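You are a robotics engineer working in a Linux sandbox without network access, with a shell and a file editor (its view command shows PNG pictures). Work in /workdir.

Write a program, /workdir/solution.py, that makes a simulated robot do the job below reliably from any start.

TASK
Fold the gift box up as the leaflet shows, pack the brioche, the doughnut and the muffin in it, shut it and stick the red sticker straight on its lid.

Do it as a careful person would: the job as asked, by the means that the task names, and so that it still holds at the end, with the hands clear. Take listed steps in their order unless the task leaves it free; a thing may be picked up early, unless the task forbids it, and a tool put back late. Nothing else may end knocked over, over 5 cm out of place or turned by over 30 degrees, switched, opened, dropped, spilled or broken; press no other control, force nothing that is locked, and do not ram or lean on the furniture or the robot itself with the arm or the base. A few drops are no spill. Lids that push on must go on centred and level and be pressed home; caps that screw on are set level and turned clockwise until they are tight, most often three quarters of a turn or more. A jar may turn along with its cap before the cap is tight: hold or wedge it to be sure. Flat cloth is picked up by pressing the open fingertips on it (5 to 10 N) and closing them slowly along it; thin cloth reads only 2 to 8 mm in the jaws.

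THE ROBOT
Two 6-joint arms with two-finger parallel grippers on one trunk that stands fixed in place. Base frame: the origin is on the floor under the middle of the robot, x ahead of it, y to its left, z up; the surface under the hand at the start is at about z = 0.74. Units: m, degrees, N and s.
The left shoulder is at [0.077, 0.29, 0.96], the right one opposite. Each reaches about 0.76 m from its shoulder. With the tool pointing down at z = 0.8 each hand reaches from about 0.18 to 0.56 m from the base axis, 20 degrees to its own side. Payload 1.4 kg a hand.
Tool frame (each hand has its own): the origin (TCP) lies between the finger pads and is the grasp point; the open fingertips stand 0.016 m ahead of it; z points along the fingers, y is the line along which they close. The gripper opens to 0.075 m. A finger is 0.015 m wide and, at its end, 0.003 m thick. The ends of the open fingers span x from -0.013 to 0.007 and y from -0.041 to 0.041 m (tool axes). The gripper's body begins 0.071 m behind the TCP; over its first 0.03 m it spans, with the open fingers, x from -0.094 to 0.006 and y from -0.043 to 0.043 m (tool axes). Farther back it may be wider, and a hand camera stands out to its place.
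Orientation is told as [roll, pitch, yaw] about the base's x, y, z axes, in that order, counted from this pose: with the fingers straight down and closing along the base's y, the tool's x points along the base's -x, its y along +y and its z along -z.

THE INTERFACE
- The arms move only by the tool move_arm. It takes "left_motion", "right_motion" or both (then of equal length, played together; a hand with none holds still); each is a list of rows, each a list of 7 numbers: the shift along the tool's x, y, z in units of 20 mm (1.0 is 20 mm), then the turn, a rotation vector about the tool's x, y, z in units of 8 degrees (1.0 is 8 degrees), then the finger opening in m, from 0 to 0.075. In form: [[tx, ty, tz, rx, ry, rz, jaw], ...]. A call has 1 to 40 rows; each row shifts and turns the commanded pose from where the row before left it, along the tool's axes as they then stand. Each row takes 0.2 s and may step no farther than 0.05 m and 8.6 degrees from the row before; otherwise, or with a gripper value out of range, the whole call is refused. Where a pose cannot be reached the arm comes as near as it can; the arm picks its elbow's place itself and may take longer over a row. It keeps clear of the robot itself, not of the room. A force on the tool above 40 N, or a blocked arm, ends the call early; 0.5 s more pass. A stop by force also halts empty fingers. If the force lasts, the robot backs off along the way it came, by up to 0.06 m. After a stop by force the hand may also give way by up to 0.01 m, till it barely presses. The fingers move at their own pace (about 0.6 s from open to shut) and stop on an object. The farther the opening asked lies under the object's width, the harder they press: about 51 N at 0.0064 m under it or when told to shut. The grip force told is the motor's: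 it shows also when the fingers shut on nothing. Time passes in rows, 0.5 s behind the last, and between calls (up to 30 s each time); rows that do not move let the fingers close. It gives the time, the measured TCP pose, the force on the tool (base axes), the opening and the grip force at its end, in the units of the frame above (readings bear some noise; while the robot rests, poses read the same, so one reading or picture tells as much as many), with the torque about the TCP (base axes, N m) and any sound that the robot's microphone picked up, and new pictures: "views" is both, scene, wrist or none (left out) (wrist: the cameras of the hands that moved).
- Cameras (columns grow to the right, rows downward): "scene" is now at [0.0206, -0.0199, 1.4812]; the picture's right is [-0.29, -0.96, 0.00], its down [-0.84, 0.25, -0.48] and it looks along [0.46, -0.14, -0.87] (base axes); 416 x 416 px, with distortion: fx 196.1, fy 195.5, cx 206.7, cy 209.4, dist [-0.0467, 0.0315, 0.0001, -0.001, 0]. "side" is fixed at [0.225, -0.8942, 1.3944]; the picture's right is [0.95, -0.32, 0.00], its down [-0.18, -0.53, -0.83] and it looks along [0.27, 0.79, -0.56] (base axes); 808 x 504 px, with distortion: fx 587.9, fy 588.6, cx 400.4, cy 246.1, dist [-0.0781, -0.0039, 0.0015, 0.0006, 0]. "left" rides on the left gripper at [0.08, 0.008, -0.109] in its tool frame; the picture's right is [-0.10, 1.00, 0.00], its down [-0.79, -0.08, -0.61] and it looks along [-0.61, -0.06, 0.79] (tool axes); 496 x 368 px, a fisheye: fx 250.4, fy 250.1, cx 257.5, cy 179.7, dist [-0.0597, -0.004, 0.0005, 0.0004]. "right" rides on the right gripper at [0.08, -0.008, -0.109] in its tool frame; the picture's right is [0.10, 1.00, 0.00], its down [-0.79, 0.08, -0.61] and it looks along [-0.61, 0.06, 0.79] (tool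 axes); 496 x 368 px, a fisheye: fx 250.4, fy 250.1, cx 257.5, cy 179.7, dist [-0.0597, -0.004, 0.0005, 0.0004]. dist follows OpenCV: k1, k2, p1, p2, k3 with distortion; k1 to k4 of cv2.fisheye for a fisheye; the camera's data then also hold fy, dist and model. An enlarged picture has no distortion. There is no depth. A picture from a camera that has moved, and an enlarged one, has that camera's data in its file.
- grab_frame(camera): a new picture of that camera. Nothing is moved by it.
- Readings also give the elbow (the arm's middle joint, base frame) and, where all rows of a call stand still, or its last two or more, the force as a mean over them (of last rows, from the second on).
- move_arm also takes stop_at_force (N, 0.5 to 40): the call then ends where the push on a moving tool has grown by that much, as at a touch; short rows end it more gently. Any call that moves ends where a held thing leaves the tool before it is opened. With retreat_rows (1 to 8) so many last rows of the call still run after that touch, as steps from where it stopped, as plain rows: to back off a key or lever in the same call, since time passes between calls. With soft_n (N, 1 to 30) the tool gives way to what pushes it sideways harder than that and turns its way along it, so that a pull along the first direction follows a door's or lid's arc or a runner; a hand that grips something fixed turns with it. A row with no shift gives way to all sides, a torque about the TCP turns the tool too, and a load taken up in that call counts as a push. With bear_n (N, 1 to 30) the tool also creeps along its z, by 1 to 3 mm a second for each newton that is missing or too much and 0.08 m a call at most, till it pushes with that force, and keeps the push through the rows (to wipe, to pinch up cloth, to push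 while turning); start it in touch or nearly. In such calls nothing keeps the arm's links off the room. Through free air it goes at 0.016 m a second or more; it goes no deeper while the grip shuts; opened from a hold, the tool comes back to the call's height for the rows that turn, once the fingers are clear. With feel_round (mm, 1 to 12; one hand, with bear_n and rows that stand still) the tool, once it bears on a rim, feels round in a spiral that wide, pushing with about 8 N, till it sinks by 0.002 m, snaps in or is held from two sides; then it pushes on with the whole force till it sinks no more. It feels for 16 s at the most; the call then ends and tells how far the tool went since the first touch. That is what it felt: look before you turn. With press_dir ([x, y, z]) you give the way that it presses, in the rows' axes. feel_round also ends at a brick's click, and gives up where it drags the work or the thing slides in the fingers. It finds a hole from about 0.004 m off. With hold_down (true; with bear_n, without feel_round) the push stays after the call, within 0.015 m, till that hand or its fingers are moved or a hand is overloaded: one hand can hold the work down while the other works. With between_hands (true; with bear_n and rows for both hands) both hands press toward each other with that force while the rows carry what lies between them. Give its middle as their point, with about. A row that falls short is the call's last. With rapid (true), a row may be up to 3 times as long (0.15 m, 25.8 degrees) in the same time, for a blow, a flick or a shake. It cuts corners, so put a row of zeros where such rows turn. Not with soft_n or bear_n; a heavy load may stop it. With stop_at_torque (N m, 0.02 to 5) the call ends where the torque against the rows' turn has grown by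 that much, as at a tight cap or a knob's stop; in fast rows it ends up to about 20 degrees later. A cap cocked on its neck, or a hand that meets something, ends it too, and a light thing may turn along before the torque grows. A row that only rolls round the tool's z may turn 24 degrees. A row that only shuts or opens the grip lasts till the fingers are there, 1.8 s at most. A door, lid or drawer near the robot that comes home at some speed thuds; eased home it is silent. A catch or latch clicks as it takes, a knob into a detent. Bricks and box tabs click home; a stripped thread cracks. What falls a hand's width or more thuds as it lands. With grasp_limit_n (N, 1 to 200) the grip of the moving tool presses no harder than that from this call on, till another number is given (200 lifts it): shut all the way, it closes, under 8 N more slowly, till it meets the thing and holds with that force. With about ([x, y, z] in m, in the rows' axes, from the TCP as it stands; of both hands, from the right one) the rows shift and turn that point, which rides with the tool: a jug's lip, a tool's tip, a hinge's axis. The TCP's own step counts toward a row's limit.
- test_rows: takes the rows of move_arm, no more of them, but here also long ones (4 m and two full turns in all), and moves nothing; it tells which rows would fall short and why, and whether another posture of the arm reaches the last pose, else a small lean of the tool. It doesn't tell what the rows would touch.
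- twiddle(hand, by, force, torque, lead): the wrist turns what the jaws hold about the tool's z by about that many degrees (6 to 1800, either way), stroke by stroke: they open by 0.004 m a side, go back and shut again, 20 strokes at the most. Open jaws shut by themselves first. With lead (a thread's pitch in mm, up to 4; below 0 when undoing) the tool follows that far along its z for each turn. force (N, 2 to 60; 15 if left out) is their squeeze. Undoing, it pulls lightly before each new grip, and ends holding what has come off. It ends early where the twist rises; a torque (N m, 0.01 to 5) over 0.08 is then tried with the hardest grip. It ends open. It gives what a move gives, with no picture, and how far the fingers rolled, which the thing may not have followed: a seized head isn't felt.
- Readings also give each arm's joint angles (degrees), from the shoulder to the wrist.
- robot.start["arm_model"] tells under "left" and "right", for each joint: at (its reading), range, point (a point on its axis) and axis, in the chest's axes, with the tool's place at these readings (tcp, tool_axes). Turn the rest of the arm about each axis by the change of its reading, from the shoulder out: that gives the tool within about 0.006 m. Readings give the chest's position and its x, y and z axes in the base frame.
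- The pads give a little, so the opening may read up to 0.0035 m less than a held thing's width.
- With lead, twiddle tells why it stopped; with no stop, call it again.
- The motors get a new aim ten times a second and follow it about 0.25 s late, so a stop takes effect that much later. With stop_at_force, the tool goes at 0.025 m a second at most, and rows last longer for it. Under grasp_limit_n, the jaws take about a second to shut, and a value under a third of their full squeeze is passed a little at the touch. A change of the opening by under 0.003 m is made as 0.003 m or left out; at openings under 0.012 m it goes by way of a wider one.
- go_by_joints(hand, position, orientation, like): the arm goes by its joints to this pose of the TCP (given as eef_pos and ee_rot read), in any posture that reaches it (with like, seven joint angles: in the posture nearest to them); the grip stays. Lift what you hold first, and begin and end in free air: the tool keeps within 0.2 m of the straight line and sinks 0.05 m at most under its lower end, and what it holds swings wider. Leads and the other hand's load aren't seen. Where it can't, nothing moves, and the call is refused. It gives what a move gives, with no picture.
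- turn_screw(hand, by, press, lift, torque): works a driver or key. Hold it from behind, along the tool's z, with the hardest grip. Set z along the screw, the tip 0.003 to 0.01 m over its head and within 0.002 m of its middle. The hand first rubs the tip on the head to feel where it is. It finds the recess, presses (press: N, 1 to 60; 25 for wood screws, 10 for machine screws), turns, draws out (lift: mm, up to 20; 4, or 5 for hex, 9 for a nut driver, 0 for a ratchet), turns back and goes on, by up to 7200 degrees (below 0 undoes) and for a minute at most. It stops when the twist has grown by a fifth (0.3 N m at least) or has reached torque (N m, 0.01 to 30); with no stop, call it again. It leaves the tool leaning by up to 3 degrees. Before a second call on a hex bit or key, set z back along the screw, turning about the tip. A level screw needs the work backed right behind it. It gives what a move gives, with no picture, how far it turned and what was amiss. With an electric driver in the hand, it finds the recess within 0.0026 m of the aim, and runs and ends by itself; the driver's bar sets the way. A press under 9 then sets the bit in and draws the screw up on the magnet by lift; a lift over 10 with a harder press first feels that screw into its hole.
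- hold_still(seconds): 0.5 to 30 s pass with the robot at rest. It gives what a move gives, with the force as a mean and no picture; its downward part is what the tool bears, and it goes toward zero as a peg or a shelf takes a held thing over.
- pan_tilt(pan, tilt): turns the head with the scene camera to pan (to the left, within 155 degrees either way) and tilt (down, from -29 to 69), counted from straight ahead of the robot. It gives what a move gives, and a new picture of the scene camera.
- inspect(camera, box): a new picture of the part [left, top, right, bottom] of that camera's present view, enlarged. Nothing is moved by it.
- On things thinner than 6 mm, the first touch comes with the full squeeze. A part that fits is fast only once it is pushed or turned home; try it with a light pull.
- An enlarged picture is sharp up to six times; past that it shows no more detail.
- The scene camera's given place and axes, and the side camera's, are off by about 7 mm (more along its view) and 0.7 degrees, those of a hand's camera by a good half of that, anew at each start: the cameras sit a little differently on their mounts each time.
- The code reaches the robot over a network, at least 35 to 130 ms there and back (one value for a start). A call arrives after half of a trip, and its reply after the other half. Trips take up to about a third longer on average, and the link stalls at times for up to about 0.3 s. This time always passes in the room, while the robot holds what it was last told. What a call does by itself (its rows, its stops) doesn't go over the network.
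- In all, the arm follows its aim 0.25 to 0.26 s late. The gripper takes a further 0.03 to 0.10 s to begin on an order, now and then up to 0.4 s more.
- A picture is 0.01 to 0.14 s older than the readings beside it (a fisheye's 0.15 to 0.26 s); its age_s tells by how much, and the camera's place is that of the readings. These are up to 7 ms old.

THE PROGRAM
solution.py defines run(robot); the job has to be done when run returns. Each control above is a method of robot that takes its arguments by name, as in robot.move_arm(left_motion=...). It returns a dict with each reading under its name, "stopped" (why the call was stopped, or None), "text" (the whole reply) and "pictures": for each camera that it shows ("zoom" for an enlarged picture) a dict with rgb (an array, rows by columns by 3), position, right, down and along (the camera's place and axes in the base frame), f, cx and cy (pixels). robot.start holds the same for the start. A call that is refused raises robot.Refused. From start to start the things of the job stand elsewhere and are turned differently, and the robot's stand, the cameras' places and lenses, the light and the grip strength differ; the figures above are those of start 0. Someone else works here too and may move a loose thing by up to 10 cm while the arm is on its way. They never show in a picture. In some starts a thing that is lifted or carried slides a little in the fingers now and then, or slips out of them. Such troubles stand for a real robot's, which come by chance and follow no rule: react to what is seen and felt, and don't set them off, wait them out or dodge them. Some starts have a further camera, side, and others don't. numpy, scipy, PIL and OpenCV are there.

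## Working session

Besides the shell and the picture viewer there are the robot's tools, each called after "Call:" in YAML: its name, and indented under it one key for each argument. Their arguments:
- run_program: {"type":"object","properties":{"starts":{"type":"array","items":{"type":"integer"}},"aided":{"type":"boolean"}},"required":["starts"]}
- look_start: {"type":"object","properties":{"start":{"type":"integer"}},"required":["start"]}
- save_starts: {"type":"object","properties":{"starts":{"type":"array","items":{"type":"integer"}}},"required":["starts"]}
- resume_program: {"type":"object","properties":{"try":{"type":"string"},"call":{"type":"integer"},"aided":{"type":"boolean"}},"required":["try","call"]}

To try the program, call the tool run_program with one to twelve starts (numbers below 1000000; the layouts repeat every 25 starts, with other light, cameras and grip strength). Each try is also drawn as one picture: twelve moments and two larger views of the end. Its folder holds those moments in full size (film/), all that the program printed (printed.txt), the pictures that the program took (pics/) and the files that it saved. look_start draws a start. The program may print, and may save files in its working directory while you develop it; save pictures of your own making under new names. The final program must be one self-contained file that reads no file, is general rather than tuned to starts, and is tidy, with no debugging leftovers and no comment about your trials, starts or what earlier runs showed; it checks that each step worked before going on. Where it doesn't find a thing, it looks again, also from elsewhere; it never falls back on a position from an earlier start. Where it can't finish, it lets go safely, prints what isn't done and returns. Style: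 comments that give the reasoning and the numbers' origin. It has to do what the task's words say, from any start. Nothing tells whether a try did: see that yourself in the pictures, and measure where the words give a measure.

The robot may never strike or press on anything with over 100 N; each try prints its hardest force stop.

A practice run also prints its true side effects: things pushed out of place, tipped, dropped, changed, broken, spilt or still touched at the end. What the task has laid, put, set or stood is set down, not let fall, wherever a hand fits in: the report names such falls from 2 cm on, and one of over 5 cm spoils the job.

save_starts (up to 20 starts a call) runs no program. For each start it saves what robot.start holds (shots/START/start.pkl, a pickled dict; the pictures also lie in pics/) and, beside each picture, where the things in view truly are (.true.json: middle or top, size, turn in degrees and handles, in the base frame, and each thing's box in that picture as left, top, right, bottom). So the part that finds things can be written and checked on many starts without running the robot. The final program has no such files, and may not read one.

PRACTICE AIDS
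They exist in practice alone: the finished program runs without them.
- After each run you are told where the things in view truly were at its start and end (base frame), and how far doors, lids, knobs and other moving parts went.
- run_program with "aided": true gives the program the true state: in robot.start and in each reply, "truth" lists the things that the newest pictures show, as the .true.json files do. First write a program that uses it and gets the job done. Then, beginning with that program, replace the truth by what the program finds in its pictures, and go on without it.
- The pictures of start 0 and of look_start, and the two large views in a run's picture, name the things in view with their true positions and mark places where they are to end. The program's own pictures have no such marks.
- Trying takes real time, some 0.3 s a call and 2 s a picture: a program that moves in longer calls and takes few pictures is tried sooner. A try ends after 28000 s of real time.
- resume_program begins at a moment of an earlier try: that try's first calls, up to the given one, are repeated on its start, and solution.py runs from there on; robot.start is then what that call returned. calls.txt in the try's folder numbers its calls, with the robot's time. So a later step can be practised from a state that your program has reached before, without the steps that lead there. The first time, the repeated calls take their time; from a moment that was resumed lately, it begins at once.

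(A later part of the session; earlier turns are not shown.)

```bash
cd /workdir && cat src/e_walls.py src/f_sides.py
```

```text
# ---------------------------------------------------------------- the front and back walls
#
# A crease springs back by a good third, so each panel is bent far beyond where it is to stay:
# held at an angle for some seconds, it comes to rest at 0.63 times (angle - 7).

def pinch_aim(box, side, roll, press=0):
    """One fingertip presses on the base while the other pad carries the front wall's edge up."""
    now = box.angles["front"]
    inner = 70 - 56.2 * cos(now)
    # The edge keeps its place on the pad, since the pad's friction is far above the wall's slope.
    angle = roll + np.degrees(np.arcsin(min(0.95, sin(now) + inner / 56.2 * sin(roll))))
    jaw = inner * cos(roll) + 56.2 * cos(angle - roll)
    R = tool(sin(roll) * U + cos(roll) * W, side * U)
    return aim(box, (inner - 52, 35 * side, 1.5), R, jaw, side, -press * W)


def over_aim(box, side, press=0):
    """The open jaws upright across the front wall's edge. While the wall lies flat, the push goes to
    the outer fingertip too, which has to get under the edge."""
    start = pinch_aim(box, side, 0)
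    tips = box.local(start.p) - 16 * W - 2.5 * U
    return aim(box, tips, box.R.T @ start.R, 75, 0, -press * W, at=tips + (15 if box.angles["front"] < 5 else 33) * U)


def lifting_aims(side):
    lifted = Box(ORIGIN.R, ORIGIN.p, {"front": 20})
    return [(side, over_aim(ORIGIN, side, 24)), (side, over_aim(ORIGIN, side).backed(0.03)), (side, pinch_aim(lifted, side, 36))]


def tipping_aim(box, side, tip_up, front, depth=32, jaw=0, press=0):
    """The front wall so many mm deep in the jaws, while the base is tipped up about the back crease."""
    R = rot(V, tip_up + front) @ tool(-cos(38) * U + sin(38) * side * V, side * W)
    tip = box.on("front", depth - 108, 100 * side, base=-tip_up, front=front)
    return aim(box, tip, R, jaw, 0, -press * W, at=82 * U + 90 * side * V)


def grasp_aim(box, side, jaw=0):
    """The front wall in the jaws. A wall that is still near the table is drawn up as they close."""
    tip_up, front = -box.angles["base"], box.angles["front"]
    return tipping_aim(box, side, tip_up, front if tip_up > 15 else max(front, 66), jaw=jaw)


def pin_aim(box, side, force=0):
    """Shut fingers press the back wall on the table, leaning out of the front wall's way."""
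    return aim(box, (84, 98 * side, 1.5), tool(W + 0.5 * side * V, -side * U), 0, 0, -force * W)


def tipping_aims(side):
    return [(side, tipping_aim(ORIGIN, side, 0, 66, jaw=62).backed(0.03)), (side, tipping_aim(ORIGIN, side, 78, 26)),
            (side, tipping_aim(ORIGIN, side, 55, 0, 74, 75)), (-side, pin_aim(ORIGIN, -side))]


class Walls(Mover):
    def slide(self, target):
        """Drags the flat blank or the shut box towards a place under a fingertip of each hand, by 50 degrees at most."""
        box, room = self.box, Room(self.obstacles())
        places = route(box, target, self.shape(), self.obstacles())[:14]
        p, R = np.array([place.p for place in places]), np.array([place.R for place in places])
        # A big panel would spread the push to its corners, where the table's friction has more lever.
        spots, height, press, leans = [(78, 135), (0, 145), (0, 203), (165, 128), (-78, 135)], 1.5, 6, (0.15, 0.4, 0.7)
        if box.angles["lid"] > 80:
            spots, height, press = [(-25, 92), (25, 92)], 57.5, 3
        elif box.angles["front"] > 3:
            spots, leans = spots[:-1], leans[:-1]

        def presses(side, spot, lean):
            tips = p + R @ vec(*spot, height) / 1000
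            axes = tool(W + lean * unit(vec(0.06, 0.3 * side, TABLE) - tips.mean(0)), rot(W, 20 * side) @ V)
            # The soft arm has to be told of the table's friction, or it would stay 20 mm behind.
            pushes = [-press * W] + [press * (0.66 * unit(b - a + 1e-9) - W) for a, b in zip(tips, tips[1:])]
            lever = axes @ fingertip(0, 0)
            path = [Aim(tip - lever, axes, 0, np.r_[push, np.cross(lever, push)]) for tip, push in zip(tips, pushes)]
            return path, min(15, self.hands[side].ease_of(path, room).min()) - 8 * lean

        def merit(pair):
            (left, left_ease), (right, right_ease) = pair
            # The hands are widest some 120 mm behind the TCP.
            apart = min(a.backed(0.12).p[1] - b.backed(0.12).p[1] for a, b in zip(left, right))
            return min(left_ease, right_ease, (apart - 0.21) * 300) + 10 * np.linalg.norm(left[0].p - right[0].p)

        options = [[presses(side, (u, k * v), lean) for u, v in spots for k in (1, -1) for lean in leans] for side in self.hands]
        best = max(product(*options), key=merit)
        paths = {hand: path for hand, (path, _) in zip(self.hands.values(), best)}
        self.note(f"spots {[box.local(path[0].p)[:2].round().tolist() for path in paths.values()]} {merit(best):.0f}")
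        self.park(self.hands[-1])
        for hand, path in paths.items():
            self.approach(hand, path[0], 0.025)
            hand.move(path[0].backed(0.008))
            hand.settle()
        self.move({hand: [path[0].backed(0), *path] for hand, path in paths.items()}, step=0.015)
        self.box = places[-1]
        self.note("slid", self.hands[1])
        self.move({hand: [path[-1].moved(0.04 * W)] for hand, path in paths.items()}, step=0.015)
        self.survey()

    def slide_to(self, aims):
        """Slides the box to where the hands reach the aims."""
        for _ in range(7):
            target = self.make_room(self.shape(), aims)
            if same_place(target, self.box):
                break
            self.slide(target)

    def slide_for(self, aims):
        """Slides the blank to where one of the hands does a step best, and returns that hand."""
        side = self.best_side(self.shape(), aims)
        self.slide_to(aims(side))
        return self.hands[side]

    def lift_front(self, hand):
        """One lift of the front wall, from over it. Each leaves it higher, so that the next gets a better grip."""
        box, side = self.box, hand.side
        flat, start = box.angles["front"] < 4, over_aim(box, side)
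        self.approach(hand, start)
        hand.move(start.backed(0.008))
        hand.settle()
        self.look(hand)
        hand.move(over_aim(box, side, 24), step=0.01)
        hand.grip(0, 9)
        self.note("shut", hand)
        hand.move(*[pinch_aim(box, side, roll, 22).opened(0) for roll in np.linspace(0, 22 if flat else 36, 8)[1:]], step=0.01)
        self.note("rolled", hand)
        if not flat:
            self.wait(2)
        hand.jaw = min(0.075, hand.width() + 0.003)
        hand.move(hand.goal.moved(0.005 * W).opened(hand.jaw), start.moved(0.05 * W + 0.005 * box.R[:, 0]))

    def raise_front(self):
        self.survey(front=(0, 75))
        if self.box.angles["front"] < 40:
            hand = self.slide_for(lifting_aims)
            self.calibrate_hands()
            self.park(self.hands[-hand.side])
        for lifts in range(12):
            # From 26 degrees on a finger fits under the wall; more is safer.
            if self.box.angles["front"] > (40 if lifts < 7 else 26):
                return
            self.lift_front(hand)
            self.survey(front=(0, 75))
        raise Trouble("the front wall stays down")

    def grasp_front(self, hand):
        start = grasp_aim(self.box, hand.side, 62).moved(self.box.R @ vec(-0.004, 0, -0.002))
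        self.approach(hand, start)
        hand.move(start)
        hand.settle()
        hand.move(grasp_aim(self.box, hand.side), step=0.002, grip=15)
        self.pinch(hand)
        self.note("grasped", hand)

    def pin_back(self, hand):
        at = lambda *args: pin_aim(self.box, hand.side, *args)
        self.approach(hand, at(), 0.025)
        hand.move(at().backed(0.006))
        hand.settle()
        hand.move(at(), at(12), step=0.01)

    def bend_back(self, hand):
        """Nothing gets a grip on the flat lid, so the base is turned over it, by the front wall."""
        side, other, angles = hand.side, self.hands[-hand.side], self.box.angles
        at = lambda *args, **more: tipping_aim(self.box, side, *args, **more)
        bent = angles["back"] - angles["base"]
        if bent < 15:
            self.park(hand)
            self.pin_back(other)
            self.grasp_front(hand)
        else:
            self.grasp_front(hand)
            hand.move(at(bent, max(angles["front"], 66 - bent)), step=0.015)
            angles.update(base=-bent, back=0)
            self.carry(hand, self.station(self.shape(), tipping_aims(side)[1:])[0], self.shape())
            self.pin_back(other)
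        hand.move(*[at(*way) for way in ((12, 66), (28, 57), (45, 46), (62, 36), (78, 26)) if way[0] > bent - 10], step=0.015)
        self.box.angles.update(base=-40, back=0, front=50)
        hand.settle(most=3)
        self.wait(3)
        self.note("first", hand)
        self.check_grip(hand)
        # The front crease would give before the back one goes farther, so the jaws now take the base with it.
        hand.lag = np.zeros(6)
        hand.move(at(60, 30), at(42, 33))
        hand.grip(75)
        hand.move(at(55, 0, 74, 75), step=0.015)
        hand.settle()
        self.note("deep", hand)
        self.pinch(hand, 15)
        hand.move(at(70, 0, 74), grip=200)
        self.note("70", hand)
        other.move(other.goal.backed(0.03), step=0.015)
        self.box.angles.update(base=-80, front=15)
        self.park(other)
        hand.move(at(88, 0, 74))
        aims = [(side, tipping_aim(ORIGIN, side, tip_up, 0, 74)) for tip_up in (88, 153)]
        self.carry(hand, self.station(self.shape(), aims)[0], self.shape())
        hand.move(at(95, 0, 74, press=6), at(120, 0, 74, press=6), at(140, 0, 74, press=8), at(151, 0, 74, press=9))
        hand.settle([W], 5, 0.004, 1)
        self.wait(6)
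        self.note("held", hand)
        hand.lag = np.zeros(6)
        hand.move(at(120, 0, 74, press=4), at(90, 0, 74, press=1))
        hand.grip(60)
        self.note("open", hand)
        hand.move(at(88, 15, 32, 60), step=0.015)
        self.pinch(hand)
        self.note("shallow", hand)

    def set_front(self, hand):
        """Lays the base down again, which lifts the lid, and bends the front wall for good."""
        side = hand.side
        at = lambda *args, **more: tipping_aim(self.box, side, *args, **more)
        tipped = self.box.angles["base"] < -15
        aims = [(side, tipping_aim(ORIGIN, side, *way)) for way in ((0, 88), (0, 136), (88, 0))[:2 + tipped]]
        aims += [(holder, hold_aim(ORIGIN, holder)) for holder in self.hands]
        self.carry(hand, self.station(self.shape(base=0, front=88, back=30), aims)[0], self.shape())
        hand.move(*[at(60, 30), at(30, 60)] * tipped, at(0, 88, press=3), step=0.02)
        self.box.angles.update(base=0, front=80, back=63, lid=3)
        hand.settle([W])
        self.note("down", hand)
        hand.move(at(0, 100, press=5), at(0, 118, press=6), at(0, 136, press=7))
        hand.settle([W], 4, 0.003, 1)
        self.wait(5)
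        self.note("over", hand)
        hand.lag = np.zeros(6)
        hand.move(at(0, 110, press=4), at(0, 82, press=1))
        hand.grip(40)
        hand.move(hand.goal.moved(0.045 * W))
        self.park(hand)

    def raise_back(self):
        self.survey(base=(-96, 0), back=(0, 90), front=(0, 100))
        angles = self.box.angles
        # Either the base or the lid lies on the table.
        angles["base" if angles["back"] > -angles["base"] else "back"] = 0
        if angles["back"] - angles["base"] < 15:
            angles.update(base=0, back=0)
            hand = self.slide_for(tipping_aims)
        else:
            hand = self.handiest(lambda side: [grasp_aim(self.box, side, 62).backed(0.03), grasp_aim(self.box, side)])
        # The lid's weight opens the crease by 20 degrees when it is the lid that stands up.
        if angles["back"] < 52 and angles["base"] > -76:
            self.bend_back(hand)
        else:
            self.grasp_front(hand)
        self.set_front(hand)
        self.survey(back=(30, 90), front=(45, 100), lid=(-9, 24))
        if self.box.angles["back"] < 52 or self.box.angles["front"] < 65:
            raise Trouble("the front and back walls do not stand")


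# ---------------------------------------------------------------- the ears and the side walls

def ear_aim(box, side, wall, angle, off=5, force=0):
    """Shut fingers on the outside of an ear, 34 mm from its crease. At the back ear the hand leans
    out round the lid's wing, and then away from the lid."""
    name, end = f"{wall}_ear{SIDE_NAME[side]}", 1 if wall == "back" else -1
    height = np.interp(angle, (40, 130), (30, 15))
    tip, onward = (box.on(name, end * (52 + height), 147.5 * side, lift, **{name: angle}) for lift in (-off, 1 - off))
    if wall == "back":
        R = leaning(side, np.interp(angle, (40, 110), (38, 20)), np.interp(angle, (10, 100), (0, -23)))
    else:
        R = leaning(side, 22, np.interp(angle, (60, 145), (-12, 4)))
    return aim(box, tip, R, 0, 0, force * (onward - tip))


def nudge_aim(box, side, back, off=5):
    """Shut fingers behind the top of the open lid."""
    return aim(box, box.on("tuck", 238, 70 * side, -off, back=back, lid=0, tuck=0), leaning(side, 35, -5, 1), 0)


def flap_aim(box, side, v, z, lean, jaw=0, push=(0, 0, 0)):
    """The outer fingertip at a place beside the box, with the jaws across the side wall."""
    R = rot(U, -side * lean) @ rot(V, -25) @ tool(W, V)
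    return aim(box, (-15, v * side, z), R, jaw, side, vec(*push) * (1, side, 1))


class Sides(Walls):
    def fold_ear(self, hand, wall):
        box, side = self.box, hand.side
        name = f"{wall}_ear{SIDE_NAME[side]}"
        self.approach(hand, ear_aim(box, side, wall, 0, 16), 0.04, back=(50, 95))
        hand.move(ear_aim(box, side, wall, 0, 16))
        hand.settle()
        goals = []
        for angle in np.linspace(10, 150, 11):
            if wall == "back":
                # The push on the back ear first draws its wall upright and in the end leans it back.
                box.angles["back"] = np.interp(angle, (10, 40, 100, 150), (78, 86, 86, 80))
            goals.append(ear_aim(box, side, wall, angle, force=0.5 + angle / 120))
        hand.move(*goals, step=0.012)
        hand.settle()
        self.wait(4)
        self.note(name, hand)
        hand.lag = np.zeros(6)
        hand.move(*[ear_aim(box, side, wall, angle) for angle in (130, 110, 90, 70)], step=0.015)
        hand.move(hand.goal.backed(0.05))
        box.angles[name] = 86
        self.look(hand, back=(50, 95), **{name: (0, 100)})

    def draw_lid(self, hand):
        """The lid's weight has opened the back wall, whose ear would then prop up the side's top."""
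        box, side = self.box, hand.side
        start = nudge_aim(box, side, box.angles["back"], 22)
        self.approach(hand, start, 0.04)
        hand.move(start, *[nudge_aim(box, side, k) for k in (85, 92, 100)], step=0.012)
        hand.settle()
        self.note("drawn", hand)
        hand.move(nudge_aim(box, side, 83, 12), nudge_aim(box, side, 83, 12).backed(0.04), step=0.012)
        box.angles.update(back=83, lid=6)

    def roll_side(self, hand):
        """The holder tilts the box, so that a finger gets under the flap; that finger then raises the
        outer wall, while the other one curls the rest over the ears."""
        box, side, holder = self.box, hand.side, self.hands[-hand.side]
        at = lambda *args, **more: flap_aim(box, side, *args, **more)
        held, pivot, R = holder.goal, box.world((0, -116 * side, 0)), rot(box.R[:, 0], 7 * side)
        self.approach(hand, at(255, 16, 50), 0.02)
        holder.move(held.carried(box, Box(R @ box.R, pivot + R @ (box.p - pivot))))
        holder.settle([W], 3)
        hand.move(at(255, 14, 50))
        hand.settle()
        self.note("tilted", holder)
        hand.move(at(200, 14, 50), step=0.015)
        holder.lag = np.zeros(6)
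        holder.move(*[held.backed(0)] * 3, held.pushing(-18 * W))
        self.note("under", hand)
        hand.move(at(180, 34, 50), at(174, 38, 50, 48), at(151, 42, 52, 48), step=0.008)
        self.note("up", hand)
        hand.move(at(120, 42, 52, 48, (0, -2, 0)), step=0.008)
        hand.move(*[at(119, 42, lean, 40 + lean / 6, (0, -1.5, -1)) for lean in (38, 25, 12, 0)], degrees=4)
        hand.settle()
        self.note("over", hand)
        hand.move(at(118, 38, 0, 32), at(118, 30, 0, 26), at(118, 15, 0, 26), step=0.005)

    def lock_side(self, hand, clicks):
        """Squeezes the inner wall upright and wipes it down, till both its tabs have clicked home."""
        at = lambda *args, **more: flap_aim(self.box, hand.side, *args, **more)
        self.note("low", hand)
        hand.grip(0, 30)
        self.note("squeezed", hand)
        hand.grip(12)
        hand.move(at(118, 32, 0, 12))
        hand.grip(0, 15)
        for z, force in ((30, 8), (26, 14), (22, 16), (20, 19), (18, 22)):
            if self.clicks >= clicks + 2:
                break
            hand.move(at(113.5, z, 0, 0, (0, 0, -force)), step=0.01)
            self.note("pushed", hand)
        hand.move(hand.goal.backed(0))
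        hand.grip(26)

    def side_aims(self, side):
        """The aims for the back ear, for the front ear, and for the side wall."""
        upright = self.shape(back=85)
        ears = [[ear_aim(upright, side, wall, 0, 16).backed(0.04)] + [ear_aim(upright, side, wall, angle) for angle in (0, 80, 150)]
                for wall in ("back", "front")]
        wall = [flap_aim(upright, side, *place) for place in ((272, 28, 50), (255, 14, 50), (120, 42, 50))]
        wall.append(flap_aim(upright, side, 117, 14, 0, 0, (0, 0, -20)))
        return [[(side, goal) for goal in goals] for goals in (*ears, wall)]

    def clamp(self, holder, aims, *later):
        """Holds the box down at a place for the aims; if it can, at one that suits the later aims too."""
        shape, together = self.shape(back=85), sum(later, aims)
        if self.station(shape, [*together, (holder.side, hold_aim(shape, holder.side))])[1] < 9:
            aims = together
        self.move_box(holder, shape, aims)
        holder.move(holder.goal.pushing(-18 * W))
        self.survey(back=(50, 95))

    def build_side(self, hand):
        side, holder, s = hand.side, self.hands[-hand.side], SIDE_NAME[hand.side]
        aims = self.side_aims(side)
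        for stage, wall in [(0, "back"), (1, "front")] * 2:
            if self.box.angles[f"{wall}_ear{s}"] < 70:
                self.clamp(holder, *aims[stage:])
                self.fold_ear(hand, wall)
        if min(self.box.angles["back_ear" + s], self.box.angles["front_ear" + s]) < 60:
            raise Trouble(f"the {hand.name} ears do not stay in")
        if self.box.angles["back"] < 83:
            start = nudge_aim(self.shape(), side, self.box.angles["back"], 22)
            self.clamp(holder, [(side, start), (side, start.backed(0.04))], aims[2])
            self.draw_lid(hand)
        self.clamp(holder, aims[2])
        clicks = self.clicks
        self.roll_side(hand)
        self.lock_side(hand, clicks)
        if self.clicks < clicks + 2:
            hand.move(flap_aim(self.box, side, 118, 15, 0, 26), step=0.005)
            self.lock_side(hand, clicks)
        hand.move(hand.goal.moved(0.07 * W))
        self.note("rest", hand)
        if self.clicks < clicks + 2:
            raise Trouble(f"the {hand.name} side does not click home")
        self.box.angles.update({name + s: 90 for name in ("outer", "top", "inner", "front_ear", "back_ear")}, front=89, back=88, lid=0)
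        self.park(hand)

    def build_sides(self):
        self.survey()
        self.find_pastries()
        # The side with more room comes first; without its flap, the box can be moved away from what crowds the other.
        for side in sorted(self.hands, key=lambda side: self.station(self.shape(back=85), self.side_aims(side)[2])[1]):
            if self.box.angles["inner" + SIDE_NAME[side]] < 85:
                self.build_side(self.hands[side])
```

```bash
cd /workdir && cat src/d_move.py src/c_station.py src/i_job.py
```

```text
# ---------------------------------------------------------------- moving the pastries and the box

def leaning(side, outward, forward=0, camera=-1):
    """Tool axes with the jaws along the box's u and the camera inward (1: outward). The hand leans
    out to its side, and toward the lid, by so many degrees."""
    return rot(V, forward) @ rot(U, -side * outward) @ tool(W, camera * side * U)


def pastry_aim(place, yaw, height=0, jaw=34):
    """The hand round a pastry. It leans by 35 degrees, which keeps it clear of the open lid."""
    return Aim(vec(*place[:2], TABLE + 0.021 + height / 1000), rot(W, yaw) @ rot(V, -35) @ tool(W, V), jaw / 1000)


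def hold_aim(box, side, jaw=0):
    """The upright front wall in the jaws, 30 mm deep, on the hand's own side."""
    return aim(box, box.on("front", -78, 55 * side, front=87), leaning(side, 25, -3, 1), jaw)


class Mover(Worker):
    def best_yaw(self, *places):
        """The direction from which the left hand takes a pastry best at all these places, and its margin."""
        yaws = np.arange(-120, 46, 15)
        goals = [pastry_aim(place, yaw, height, 70) for yaw in yaws for place in places for height in (12, 65)]
        hand = self.hands[1]
        margins = np.minimum(hand.ease_of(goals, self.room(hand)), 20).reshape(len(yaws), -1).min(1)
        best = np.argmax(margins - np.abs(yaws + 15) / 20)
        return yaws[best], margins[best]

    def take(self, name, *later):
        hand, place = self.hands[1], self.pastries.pop(name)

        def spot(half):
            view = self.hand_view(hand)
            seen, score = find_pastry(view, name, vec(*place[:2], TABLE + 0.022), half)
            self.note_pastry(view, name, seen, score)
            if score < 0.4:
                raise Trouble(f"the left camera does not find the {name}")
            return seen

        for _ in range(3):
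            yaw = self.best_yaw(place, *later)[0]
            hand.travel(pastry_aim(place, yaw, 60, 72))
            place, expected = spot(0.11), place
            if np.linalg.norm(place - expected) < 0.03:
                break
        hand.move(pastry_aim(place, yaw, 28, 72))
        hand.settle()
        place = spot(0.02)
        hand.move(pastry_aim(place, yaw, 28, 72), pastry_aim(place, yaw, 0, 72), step=0.012)
        hand.settle()
        # A pastry of 50 mm pushes back with about 1 N at 34 mm, far under what dents it.
        hand.grip(34, 4)
        self.note(f"taken {name} {yaw}", hand, name)
        hand.move(pastry_aim(place, yaw, 45), step=0.012)
        return place, yaw

    def set_down(self, place, yaw, floor=0):
        hand = self.hands[1]
        hand.move(pastry_aim(place, yaw, floor + 12), step=0.02)
        hand.settle()
        hand.move(pastry_aim(place, yaw, floor), step=0.008)
        hand.settle(tolerance=0.003, rounds=1)
        self.note("put", hand, "pastry")
        hand.grip(58, 4)
        hand.move(pastry_aim(place, yaw, 70, 58), step=0.02)

    def put_aside(self, name, gap, work):
        """Takes a pastry to a spot with a wide gap, far to the left and not in line with the work."""
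        place = self.pastries.pop(name)
        spots = np.mgrid[self.edge + 0.045:0.66:0.015, 0:self.left_edge - 0.042:0.008, place[2]:1].reshape(3, -1).T
        spots[:, 1] += self.left_edge - 0.042 - spots[:, 1].max()
        clear = np.minimum(gap(spots), cKDTree(self.obstacles()).query(spots)[0] - 0.025)
        cost = np.maximum(30 - 1000 * clear, 0)**2 / 100 - 25 * spots[:, 1] - 15 * np.minimum(np.abs(spots[:, 0] - work.p[0]), 0.16)
        reach = [joint_margin(joints(1, spots + 0.04 * W, pastry_aim(place, yaw).R)) for yaw in (-90, -45, 0)]
        spots = spots[np.argsort(cost + 99 * (np.max(reach, 0) < 12))[:90:2]]
        spot = next((spot for spot in spots if self.best_yaw(place, spot)[1] > 4), spots[0])
        self.pastries[name] = place
        yaw = self.take(name, spot)[1]
        self.hands[1].move(pastry_aim(spot, yaw, 45))
        self.set_down(spot, yaw)
        self.find_pastries()

    def shape(self, **angles):
        return Box(ORIGIN.R, ORIGIN.p, {**self.box.angles, **angles})

    def station(self, shape, aims, pastries=True):
        return find_station(self.box, shape, aims, self.hands, self.obstacles() if pastries else self.fixed, self.edge)

    def best_side(self, shape, aims):
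        """The side whose hand does a step best, given the step's aims for a side."""
        return min(self.hands, key=lambda side: self.station(shape, aims(side), False)[1])

    def handiest(self, goals):
        """The hand that reaches its goals best where the box stands now."""
        room = Room(self.obstacles())
        return max(self.hands.values(), key=lambda hand: hand.ease_of(goals(hand.side), room).min())

    def make_room(self, shape, aims):
        """The best place for the box, once the pastries that are in the way have been put aside."""
        target, cost = self.station(shape, aims)
        best, least = self.station(shape, aims, False)
        if np.isinf(least):
            raise Trouble("there is no place on the table where the hands reach all that they must")
        # Moving pastries is only worth it for some 10 degrees or mm of margin.
        target = best if cost > least + 6 else target
        self.note(f"station {target.p[:2] * 1000} {heading(target.R):.0f} cost {cost:.1f} free {least:.1f}")
        swept = [place.p + footprint(shape) @ place.R.T for place in route(self.box, target, shape, self.fixed)]
        tree = cKDTree(np.vstack(swept)[:, :2])
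        goals = [(side, goal.carried(ORIGIN, target)) for side, goal in aims]
        arms = [arm_balls(side, joints(side, goal.p, goal.R), goal.jaw) for side, goal in goals]
        centres, radii = np.vstack([centres for centres, _ in arms]), np.hstack([radii for _, radii in arms])

        def gap(places):
            from_hands = np.min(np.linalg.norm(places[:, None] - centres, axis=-1) - radii, 1)
            return np.minimum(tree.query(places[:, :2])[0], from_hands) - 0.028

        for name in sorted(self.pastries, key=lambda name: -self.pastries[name][0]) * 2:
            if name in self.pastries and gap(self.pastries[name][None])[0] < 0.008:
                self.let_go(self.hands[1])
                self.put_aside(name, gap, target)
        return target

    def pinch(self, hand, limit=200):
        """Shuts the jaws on the card, which is 1.5 mm thick and reads 1.2 to 2."""
        hand.grip(0, limit)
        self.check_grip(hand)

    def check_grip(self, hand):
        if not 0.0007 < hand.width() < 0.004:
            hand.holding = False
            raise Trouble(f"the {hand.name} hand does not have the card")

    def hold(self, hand):
        """Takes the box by its front wall."""
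        if hand.holding:
            return
        self.let_go(self.hands[-hand.side])
        self.park(self.hands[-hand.side])
        self.approach(hand, hold_aim(self.box, hand.side, 40), 0.045, front=(60, 100))
        hand.move(hold_aim(self.box, hand.side, 40))
        hand.settle()
        self.pinch(hand)
        hand.holding, self.box.angles["front"] = True, 87
        self.note("holding", hand)

    def let_go(self, hand):
        if hand.holding:
            hand.lag, hand.holding = np.zeros(6), False
            hand.move(hand.goal.backed(0))
            hand.grip(40)
            hand.move(hand.goal.backed(0.045))
            self.park(hand)
            self.survey()

    def carry(self, hand, target, shape):
        """Takes the box, which the hand holds, to another place, 4 mm above the table."""
        box, held = self.box, hand.goal
        if same_place(box, target):
            return
        places = route(box, target, shape, self.obstacles())
        hand.move(*[held.carried(box, place).moved(0.004 * W) for place in places], held.carried(box, target))
        hand.settle([W])
        self.box = Box(target.R, target.p, box.angles)
        self.note(f"carried {target.p[:2] * 1000} {heading(target.R):.0f}", hand)
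        self.check_grip(hand)

    def move_box(self, holder, shape, aims):
        """Sets the box where the hands reach the aims, and leaves it in the holder's grip."""
        target = self.make_room(shape, [*aims, (holder.side, hold_aim(shape, holder.side))])
        self.hold(holder)
        if not same_place(self.box, target):
            self.park(self.hands[-holder.side])
        self.carry(holder, target, shape)


# ---------------------------------------------------------------- where on the table to work

ORIGIN = Box(np.eye(3), vec(0, 0, TABLE))


def footprint(shape):
    """Some points of a box that stands at the origin, in m from there."""
    Rs, ts = placed_frames(shape)
    edges = np.einsum("nij,nj->ni", Rs[OWNER], EDGE_AT) + ts[OWNER]
    return np.vstack([edges[::5], shape.surface()[::23]]) - ORIGIN.p


def find_station(box, shape, aims, hands, things, edge):
    """The place for the box, not far from where it is, at which the hands reach all the aims with
    ease, its shape is clear of things, and the table is under it. Shape and aims are those for a
    box at the origin. Returns the place and its cost."""
    x, y, angle = np.mgrid[0.27:0.53:0.012, -0.2:0.201:0.02, -75:76:7.5].reshape(3, -1)
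    R = np.concatenate([turn(np.outer(np.radians(angle), W)), box.R[None]])
    p = np.vstack([np.c_[x, y, x * 0 + TABLE], box.p])
    # While the front wall lies flat, a fingertip stands on the table before it.
    front = -0.12 if max(abs(shape.angles[name]) for name in ("front", "back", "base")) < 20 else -0.06
    corners = p[:, None] + np.einsum("nij,kj->nki", R, [(u, k * v, 0) for u, v in ((-0.06, 0.1), (front, 0.04)) for k in (1, -1)])
    overhang = np.maximum(edge - corners[..., 0].min(1), 0)
    margin, room = np.where(overhang < 0.05, 18.0, -99), Room(things)
    for side, goal in aims:
        good = margin > -8
        wrench = np.hstack([R[good] @ goal.wrench[:3], R[good] @ goal.wrench[3:]]) if goal.wrench.any() else None
        ease = hands[side].ease(p[good] + R[good] @ (goal.p - ORIGIN.p), R[good] @ goal.R, goal.jaw, room, wrench)
        margin[good] = np.minimum(margin[good], ease)
    R, p, margin, overhang = (a[margin > -8] for a in (R, p, margin, overhang))
    if not len(p):
        return box, np.inf
    points = p[:, None] + np.einsum("nij,kj->nki", R, footprint(shape))
    gap = cKDTree(things[:, :2]).query(points[..., :2], distance_upper_bound=0.03)[0].min(1)
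    way = np.linalg.norm(p - box.p, axis=1) + 0.15 * np.linalg.norm(rotvec(R @ box.R.T), axis=1)
    cost = (18 - margin)**2 / 20 + (np.maximum(0.03 - gap, 0) * 1000)**2 / 30 + overhang * 400 + way * 15 + 4 * (way > 1e-6)
    best = np.argmin(cost)
    return Box(R[best], p[best], box.angles), cost[best]


def same_place(a, b):
    return np.allclose(a.p, b.p) and np.allclose(a.R, b.R)


def route(box, target, shape, things):
    """Places from the box to the target. It turns about its middle, on a bow that keeps it clear of things."""
    points = footprint(shape)
    middle = points.mean(0) * (1, 1, 0)
    start = box.p + box.R @ middle, box.R
    p, R = (np.array(column) for column in zip(start, *between(*start, target.p + target.R @ middle, target.R, 0.014, 4)))
    p = p - R @ middle
    swept, bow = p[:, None] + np.einsum("nij,kj->nki", R, points), np.sin(np.linspace(0, np.pi, len(p)))[:, None]
    tree = cKDTree(things[:, :2])

    def cost(offset):
        gap = tree.query((swept + (bow * offset)[:, None])[..., :2], distance_upper_bound=0.02)[0].min(1)
        return np.sum(np.maximum(0.02 - gap, 0)**2) * 1e4 + 30 * np.linalg.norm(offset)

    steps = np.arange(-0.06, 0.061, 0.02)
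    offset = min((vec(x, y, 0) for x in steps for y in steps), key=cost)
    return [Box(axes, place, box.angles) for axes, place in zip(R, p + bow * offset)]


# ---------------------------------------------------------------- the job

class Job(Labeller):
    def work(self):
        """Does the steps in their order. Each looks for itself at what is still to do, so it can be tried again."""
        steps = [("find the things", self.get_bearings), ("raise the front wall", self.raise_front),
                 ("raise the back wall", self.raise_back), ("build the side walls", self.build_sides),
                 ("pack the pastries", self.pack_pastries), ("bend the lid's wings", self.bend_wings),
                 ("shut the lid", self.shut), ("stick the sticker on", self.label)]
        for done, (what, step) in enumerate(steps):
            for attempt in range(4):
                self.note_step(done, what, attempt)
                try:
                    step()
                    break
                except Trouble as why:
                    print(f"Trying to {what}: {why}.")
                    self.note_trouble()
                    self.release()
            else:
                print("Not done: " + "; ".join(what for what, _ in steps[done:]) + ".")
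                return
        print("Done.")


def run(robot):
    Job(robot).work()
```

```bash
cd /workdir && cat src/g_lid.py src/h_sticker.py
```

```text
# ---------------------------------------------------------------- packing and shutting

def tuck_aim(box, side, angle, jaw=0, press=0):
    """The tuck flap 25 mm deep in the jaws."""
    tip = box.on("tuck", 235, 30 * side, tuck=angle)
    R = leaning(side, 20, 90 - box.angles["back"] - box.angles["lid"] - angle, 1)
    return aim(box, tip, R, jaw, 0, -press * W, at=box.on("lid", 209.3, 30 * side))


def wing_aim(box, side, angle, off=3):
    """The front finger on the outside of a wing, and the rear finger behind the lid."""
    name = "wing" + SIDE_NAME[side]
    tip = box.on(name, 160, 143 * side, -off, **{name: angle})
    jaw = box.on("lid", 160, 0)[0] - tip[0] + np.interp(angle, (90, 140), (12, 4))
    return aim(box, tip, leaning(side, 52), np.clip(jaw, 20, 70), side)


def backstop_aim(box, side, off=0, force=0):
    """The flat side of the shut fingers behind the back wall; the hand lies out past the lid."""
    R = rot(W, -side * 3) @ rot(U, -side * 62) @ tool(W, V)
    return aim(box, (58.5 + off, 42 * side, 36), R, 0, 0, -force * U)


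def tucking_aim(box, side, lid, tuck, off=1):
    """The front fingertip on the outside of the tuck flap and the rear one on the lid. The forces
    are those of the two creases."""
    tip = box.on("tuck", 240, -35 * side, -off, lid=lid, tuck=tuck)
    push = np.interp(tuck, (45, 110), (0, 2.5)) * rot(V, -lid - tuck) @ -U + lid / 28 * rot(V, -lid) @ -U
    R = leaning(side, 15, -np.clip(lid - 32, 0, 36), 1)
    return aim(box, tip, R, np.interp(tuck, (60, 100), (50, 36)), -side, push)


def lid_aim(box, side, lid, press=0):
    """The rear finger on the lid, and the front finger clear of the box."""
    return aim(box, box.on("lid", 180, -35 * side, -1, lid=lid), leaning(side, 15, -5, 1), 60, side, -press * W)


def shutting_aims(shape, side):
    aims = [tuck_aim(shape, side, 0, 50).backed(0.045), tuck_aim(shape, side, 84), lid_aim(shape, side, 90),
            tucking_aim(shape, side, 0, 45, 10).backed(0.035), tucking_aim(shape, side, 52, 103), tucking_aim(shape, side, 70, 106)]
    return [(side, goal) for goal in aims] + [(-side, backstop_aim(shape, -side, 14).backed(back)) for back in (0, 0.03)]


class Lid(Sides):
    def pack(self, name):
        """Puts a pastry in the farthest free place: the box is 220 mm long inside, a pastry takes 66."""
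        hand, box = self.hands[1], self.box
        v = max(range(-66, 67, 3), key=lambda v: min([62] + [abs(v - taken) for taken in self.packed.values()]))
        place, yaw = self.take(name)
        try:
            # The pastry passes 12 mm over the wall.
            hand.travel(pastry_aim(box.world((-25, 170, 0)), heading(box.R), 66))
            hand.move(pastry_aim(box.world((-15, v, 0)), heading(box.R), 68))
            self.look(hand)
        except Trouble:
            hand.travel(pastry_aim(place, yaw, 66))
            self.set_down(place, yaw)
            raise
        self.set_down(box.world((-5, v, 0)), heading(box.R), 1.5)
        self.note("packed", hand, name)

    def pack_pastries(self):
        self.survey()
        self.find_pastries()
        shape = self.shape()
        aims = [(1, pastry_aim(shape.world((-5, v, 0)), 0, height, 58)) for v in (-66, 66) for height in (0, 70)]
        aims += [(side, goal) for side in self.hands for goal in (wing_aim(shape, side, 0, 20), hold_aim(shape, side))]
        if self.pastries and not same_place(self.make_room(shape, aims), self.box):
            self.move_box(self.holder(), shape, aims)
        for hand in self.hands.values():
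            self.let_go(hand)
        for _ in range(5):
            if self.pastries:
                self.pack(min(self.pastries, key=lambda name: self.pastries[name][0]))
                self.find_pastries()
                self.survey()
        if len(self.packed) < len(PASTRIES):
            raise Trouble("not in the box: " + ", ".join(PASTRIES.keys() - self.packed.keys()))

    def holder(self):
        """The hand that holds the box, else the one that reaches it best."""
        holding = [hand for hand in self.hands.values() if hand.holding]
        return holding[0] if holding else self.handiest(lambda side: [hold_aim(self.box, side, 40).backed(0.045), hold_aim(self.box, side)])

    def bend_wing(self, hand):
        box, side = self.box, hand.side
        name = "wing" + SIDE_NAME[side]
        at = lambda *args: wing_aim(box, side, *args)
        self.approach(hand, at(box.angles[name], 20), 0.035, lid=(-9, 15))
        start = box.angles[name]
        hand.move(at(start, 20))
        hand.settle()
        hand.move(*[at(angle) for angle in (*np.arange(start, 90, 12), 100, 113, 126, 140)], step=0.012)
        # Only a wing that is squeezed flat on the lid springs back no farther than square.
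        hand.grip(0, 15)
        self.wait(0.5)
        self.note("squeezed", hand)
        hand.move(*[at(angle) for angle in (140, 120, 100, 80)], at(80).backed(0.045), step=0.015)
        box.angles[name] = 95
        self.look(hand, **{name: (0, 110)})
        self.park(hand)

    def bend_wings(self):
        self.survey(wing_left=(0, 110), wing_right=(0, 110))
        for side in (1, -1) * 2:
            if self.box.angles["wing" + SIDE_NAME[side]] < 86:
                shape = self.shape()
                aims = [(side, wing_aim(shape, side, angle, 20).backed(0.035)) for angle in (0, 80)] + [(side, wing_aim(shape, side, 140))]
                self.move_box(self.hands[-side], shape, aims + [(side, hold_aim(shape, side))])
                self.survey()
                self.bend_wing(self.hands[side])
        if min(self.box.angles["wing_left"], self.box.angles["wing_right"]) < 80:
            raise Trouble("the lid's wings do not stay bent")

    def bend_tuck(self, hand):
        """Bends the tuck flap only half way: its spring against the front wall is all that keeps the lid shut."""
        box, side = self.box, hand.side
        self.approach(hand, tuck_aim(box, side, box.angles["tuck"], 50), 0.045, lid=(-9, 15))
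        start = box.angles["tuck"]
        hand.move(tuck_aim(box, side, start, 50))
        hand.settle()
        self.pinch(hand)
        hand.move(*[tuck_aim(box, side, angle, press=6) for angle in np.linspace(start, 84, 11)])
        hand.settle()
        self.wait(3)
        self.note("bent", hand)
        hand.lag = np.zeros(6)
        hand.move(*[tuck_aim(box, side, angle, press=press) for angle, press in ((68, 5), (56, 3), (45, 0))])
        hand.grip(30)
        hand.move(hand.goal.backed(0.04))
        box.angles["tuck"] = 45
        self.park(hand)
        self.survey(tuck=(0, 80))

    def tuck_in(self, hand):
        """Brings the lid down with the tuck flap held in, while the other hand keeps the box from sliding away."""
        box, side, other = self.box, hand.side, self.hands[-hand.side]
        at = lambda *args, **more: tucking_aim(box, side, *args, **more)
        stop = lambda *args: backstop_aim(box, -side, *args)
        self.approach(other, stop(14))
        other.move(stop(10), stop(3), step=0.015)
        other.settle()
        lid, tuck = box.angles["lid"], box.angles["tuck"]
        self.approach(hand, at(lid, tuck, off=10), 0.035, lid=(lid - 9, lid + 9), tuck=(30, 80))
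        lid, tuck = box.angles["lid"], box.angles["tuck"]
        hand.move(at(lid, tuck, off=8))
        hand.settle()
        hand.move(*[at(angle, tuck + 12) for angle in np.linspace(lid, 48, 6)], step=0.015)
        other.move(stop(0))
        hand.settle()
        self.note("48", hand)
        # The flap's edge reaches the front wall's top at 56 degrees; by then it must be over 100 to pass inside.
        for lid, tuck in ((50, 76), (51, 92), (52, 103), (53, 108), (57, 108), (61, 108), (65, 108), (70, 106)):
            self.move({hand: [at(lid, tuck)], other: [stop(0, (tuck - 60) / 30)]}, step=0.008)
            self.note(f"{lid} {tuck}", hand)
            hand.catch_up(most=3)
            other.catch_up()
            if lid == 53:
                box.angles.update(lid=lid, tuck=tuck)
                self.look(hand, lid=(47, 59), tuck=(96, 114))
        other.lag = np.zeros(6)
        self.move({hand: [lid_aim(box, side, 72, 2)], other: [stop(2)]}, step=0.008)
        hand.move(lid_aim(box, side, 80, 3), lid_aim(box, side, 90, 6), step=0.008)
        self.wait(6)
        self.note("90", hand)
        hand.move(lid_aim(box, side, 90).moved(0.06 * W), step=0.012)
        box.angles.update(lid=90, tuck=88)
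        other.move(stop(15), stop(15).backed(0.05))
        self.park(hand)
        self.park(other)

    def shut(self):
        self.survey(lid=(0, 93), tuck=(0, 100))
        shape = self.shape(lid=0)
        side = self.best_side(shape, lambda side: shutting_aims(shape, side))
        if self.box.angles["lid"] < 20:
            self.move_box(self.holder(), shape, shutting_aims(shape, side))
            self.let_go(self.holder())
        for _ in range(2):
            if self.box.angles["tuck"] < 32:
                self.bend_tuck(self.hands[side])
        if self.box.angles["lid"] < 86:
            self.tuck_in(self.hands[side])
            self.survey(lid=(30, 93))
        if self.box.angles["lid"] < 86:
            raise Trouble("the lid does not stay shut")


# ---------------------------------------------------------------- the sticker

def tab_aim(frame, hold, u, z, jaw=0):
    """The lower fingertip near the sticker's end. The jaws slope by 45 degrees, since the arm cannot
    come in flatter at every feeder; hold tells the camera's side and how the hand leans sideways."""
    side, lean = hold
    return aim(frame, (u, 0, z), rot(V, -45) @ rot(U, lean) @ tool(W, side * U), jaw, -side)


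def lid_top(box):
    return Box(box.R, box.world((0, 0, 57.5)))


def dab_aim(box, u, v, z=0, force=0):
    """The left hand's shut fingers on the shut lid."""
    return aim(lid_top(box), (u, v, z), leaning(1, 35, 0, 1), 0, 0, -force * W)


def sticking_aims(box, hold):
    aims = [(-1, tab_aim(lid_top(box), hold, u, z)) for u, z in ((0, 60), (-17, 5), (-50, 5))]
    return aims + [(1, dab_aim(box, *place)) for place in ((80, 50, 35), (25, -20), (-25, -20))]


class Labeller(Lid):
    def best_hold(self):
        """The hold with which the right hand reaches both the feeder and, at some place, the lid best."""
        room, costs = Room(self.fixed), {}
        for hold in product((1, -1), range(-45, 46, 15)):
            at = lambda *args: tab_aim(self.sticker, hold, *args)
            margin = self.hands[-1].ease_of([at(-34, -12, 36).backed(0.04), at(-18, 5), at(-40, 80)], room).min()
            costs[hold] = max(18 - margin, 0)**2 / 20 + abs(hold[1]) / 10
        holds = sorted(costs, key=costs.get)[:6]
        return min(holds, key=lambda hold: costs[hold] + self.station(self.shape(), sticking_aims(ORIGIN, hold))[1])

    def spot_sticker(self, hand, frame, shift, degrees):
        """The sticker's frame as the hand's camera sees it."""
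        seen, share = fit_sticker(self.hand_view(hand), frame, self.balls(), shift, degrees)
        self.note(f"sticker {frame.local(seen.p)} {np.degrees(rotvec(frame.R.T @ seen.R))} {share:.2f}")
        if share < 0.5:
            raise Trouble(f"the {hand.name} camera does not find the sticker")
        return seen

    def take_sticker(self, hold):
        """Takes the sticker by the 24 mm that stand out over the feeder's edge, and peels it off."""
        hand, frame = self.hands[-1], self.sticker
        at = lambda *args: tab_aim(frame, hold, *args)
        hand.travel(at(-34, -12, 36).backed(0.04))
        frame = self.spot_sticker(hand, frame, 0.012, 3)
        hand.move(at(-36, -12, 36).backed(0.01))
        hand.settle()
        frame = self.spot_sticker(hand, frame, 0.004, 1.5)
        hand.move(at(-36, -12, 36), at(-26, -12, 36), step=0.01)
        hand.settle()
        hand.move(at(-21, -3, 18), at(-18.5, 5, 4), step=0.004)
        hand.grip(0)
        hand.move(at(-24, 20), step=0.004)
        hand.move(at(-25, 50), at(-40, 80), step=0.008)
        self.note("off", hand, "red sticker")

    def place_sticker(self, hold):
        hand, other, box = self.hands[-1], self.hands[1], self.box
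        lid, dab = lid_top(box), lambda *args: dab_aim(box, *args)
        self.approach(hand, tab_aim(lid, hold, 0, 60), 0)
        hand.move(tab_aim(lid, hold, 0, 50))
        hand.settle()
        self.approach(other, dab(80, 50, 35), 0)
        # The sticker hangs straight on from the pads, with 18 of its 70 mm between them.
        R = lid.R @ rot(V, 45)
        hanging = Box(R, lid.world((0, 0, 50)) + 0.017 * R[:, 0])
        seen = self.spot_sticker(other, hanging, (0.008, 0.008, 0.003), (2, 8, 6))
        self.note("over", hand, "red sticker")
        along, aside, _ = hanging.local(seen.p)
        frame, free = Box(lid.R @ rot(W, -heading(R.T @ seen.R)), lid.world((0, -aside, 0))), 52 + along
        # With its far edge on the lid, the sticker rolls down in an arc that keeps its length.
        arc = [tab_aim(frame, hold, 35 - free * reach, free * height)
               for reach, height in ((0.7, 0.85), (0.7, 0.7), (0.81, 0.55), (0.9, 0.37), (0.95, 0.19), (0.98, 0.1))]
        hand.move(arc[0])
        hand.settle()
        hand.move(*arc[1:], step=0.004)
        # The glue holds on to the lower finger too, so the other hand presses the far end down meanwhile.
        other.move(dab(25, 20, 20), dab(20, 0, 10), dab(20, 0), dab(20, 0, 0, 4), step=0.012)
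        hand.move(tab_aim(frame, hold, 35 - free, 4, 12), step=0.003)
        hand.move(tab_aim(frame, hold, -50, 5, 12), tab_aim(frame, hold, -55, 30, 12), step=0.006)
        self.note("out", hand, "red sticker")
        self.park(hand)
        # The box would slide under a wipe, so the sticker is pressed on spot by spot.
        for u, v in ((0, 0), (-14, 0), (-28, 0), (-25, 20), (-25, -20), (10, -20), (10, 20), (29, 0)):
            other.move(other.goal.backed(0), other.goal.moved(0.008 * W), dab(u, v, 8), dab(u, v), dab(u, v, 0, 4), step=0.012)
        other.move(other.goal.moved(0.04 * W))
        self.note("dabbed", other, "red sticker")
        self.park(other)

    def label(self):
        self.find_sticker()
        self.survey()
        hold = self.best_hold()
        self.note(f"hold {hold}")
        self.slide_to(sticking_aims(ORIGIN, hold))
        self.park(self.hands[1])
        self.take_sticker(hold)
        self.place_sticker(hold)
        self.survey(lid=(60, 93))
        lid = lid_top(self.box)
        seen, share = fit_sticker(self.head_view(lid.p, 0.1), lid, self.balls(), (0.01, 0.01, 0.001), (1, 1, 6))
        self.note(f"stuck {lid.local(seen.p)} {heading(lid.R.T @ seen.R):.1f} {share:.2f}")
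        if share < 0.5:
            raise Trouble("the sticker is not on the lid")
```

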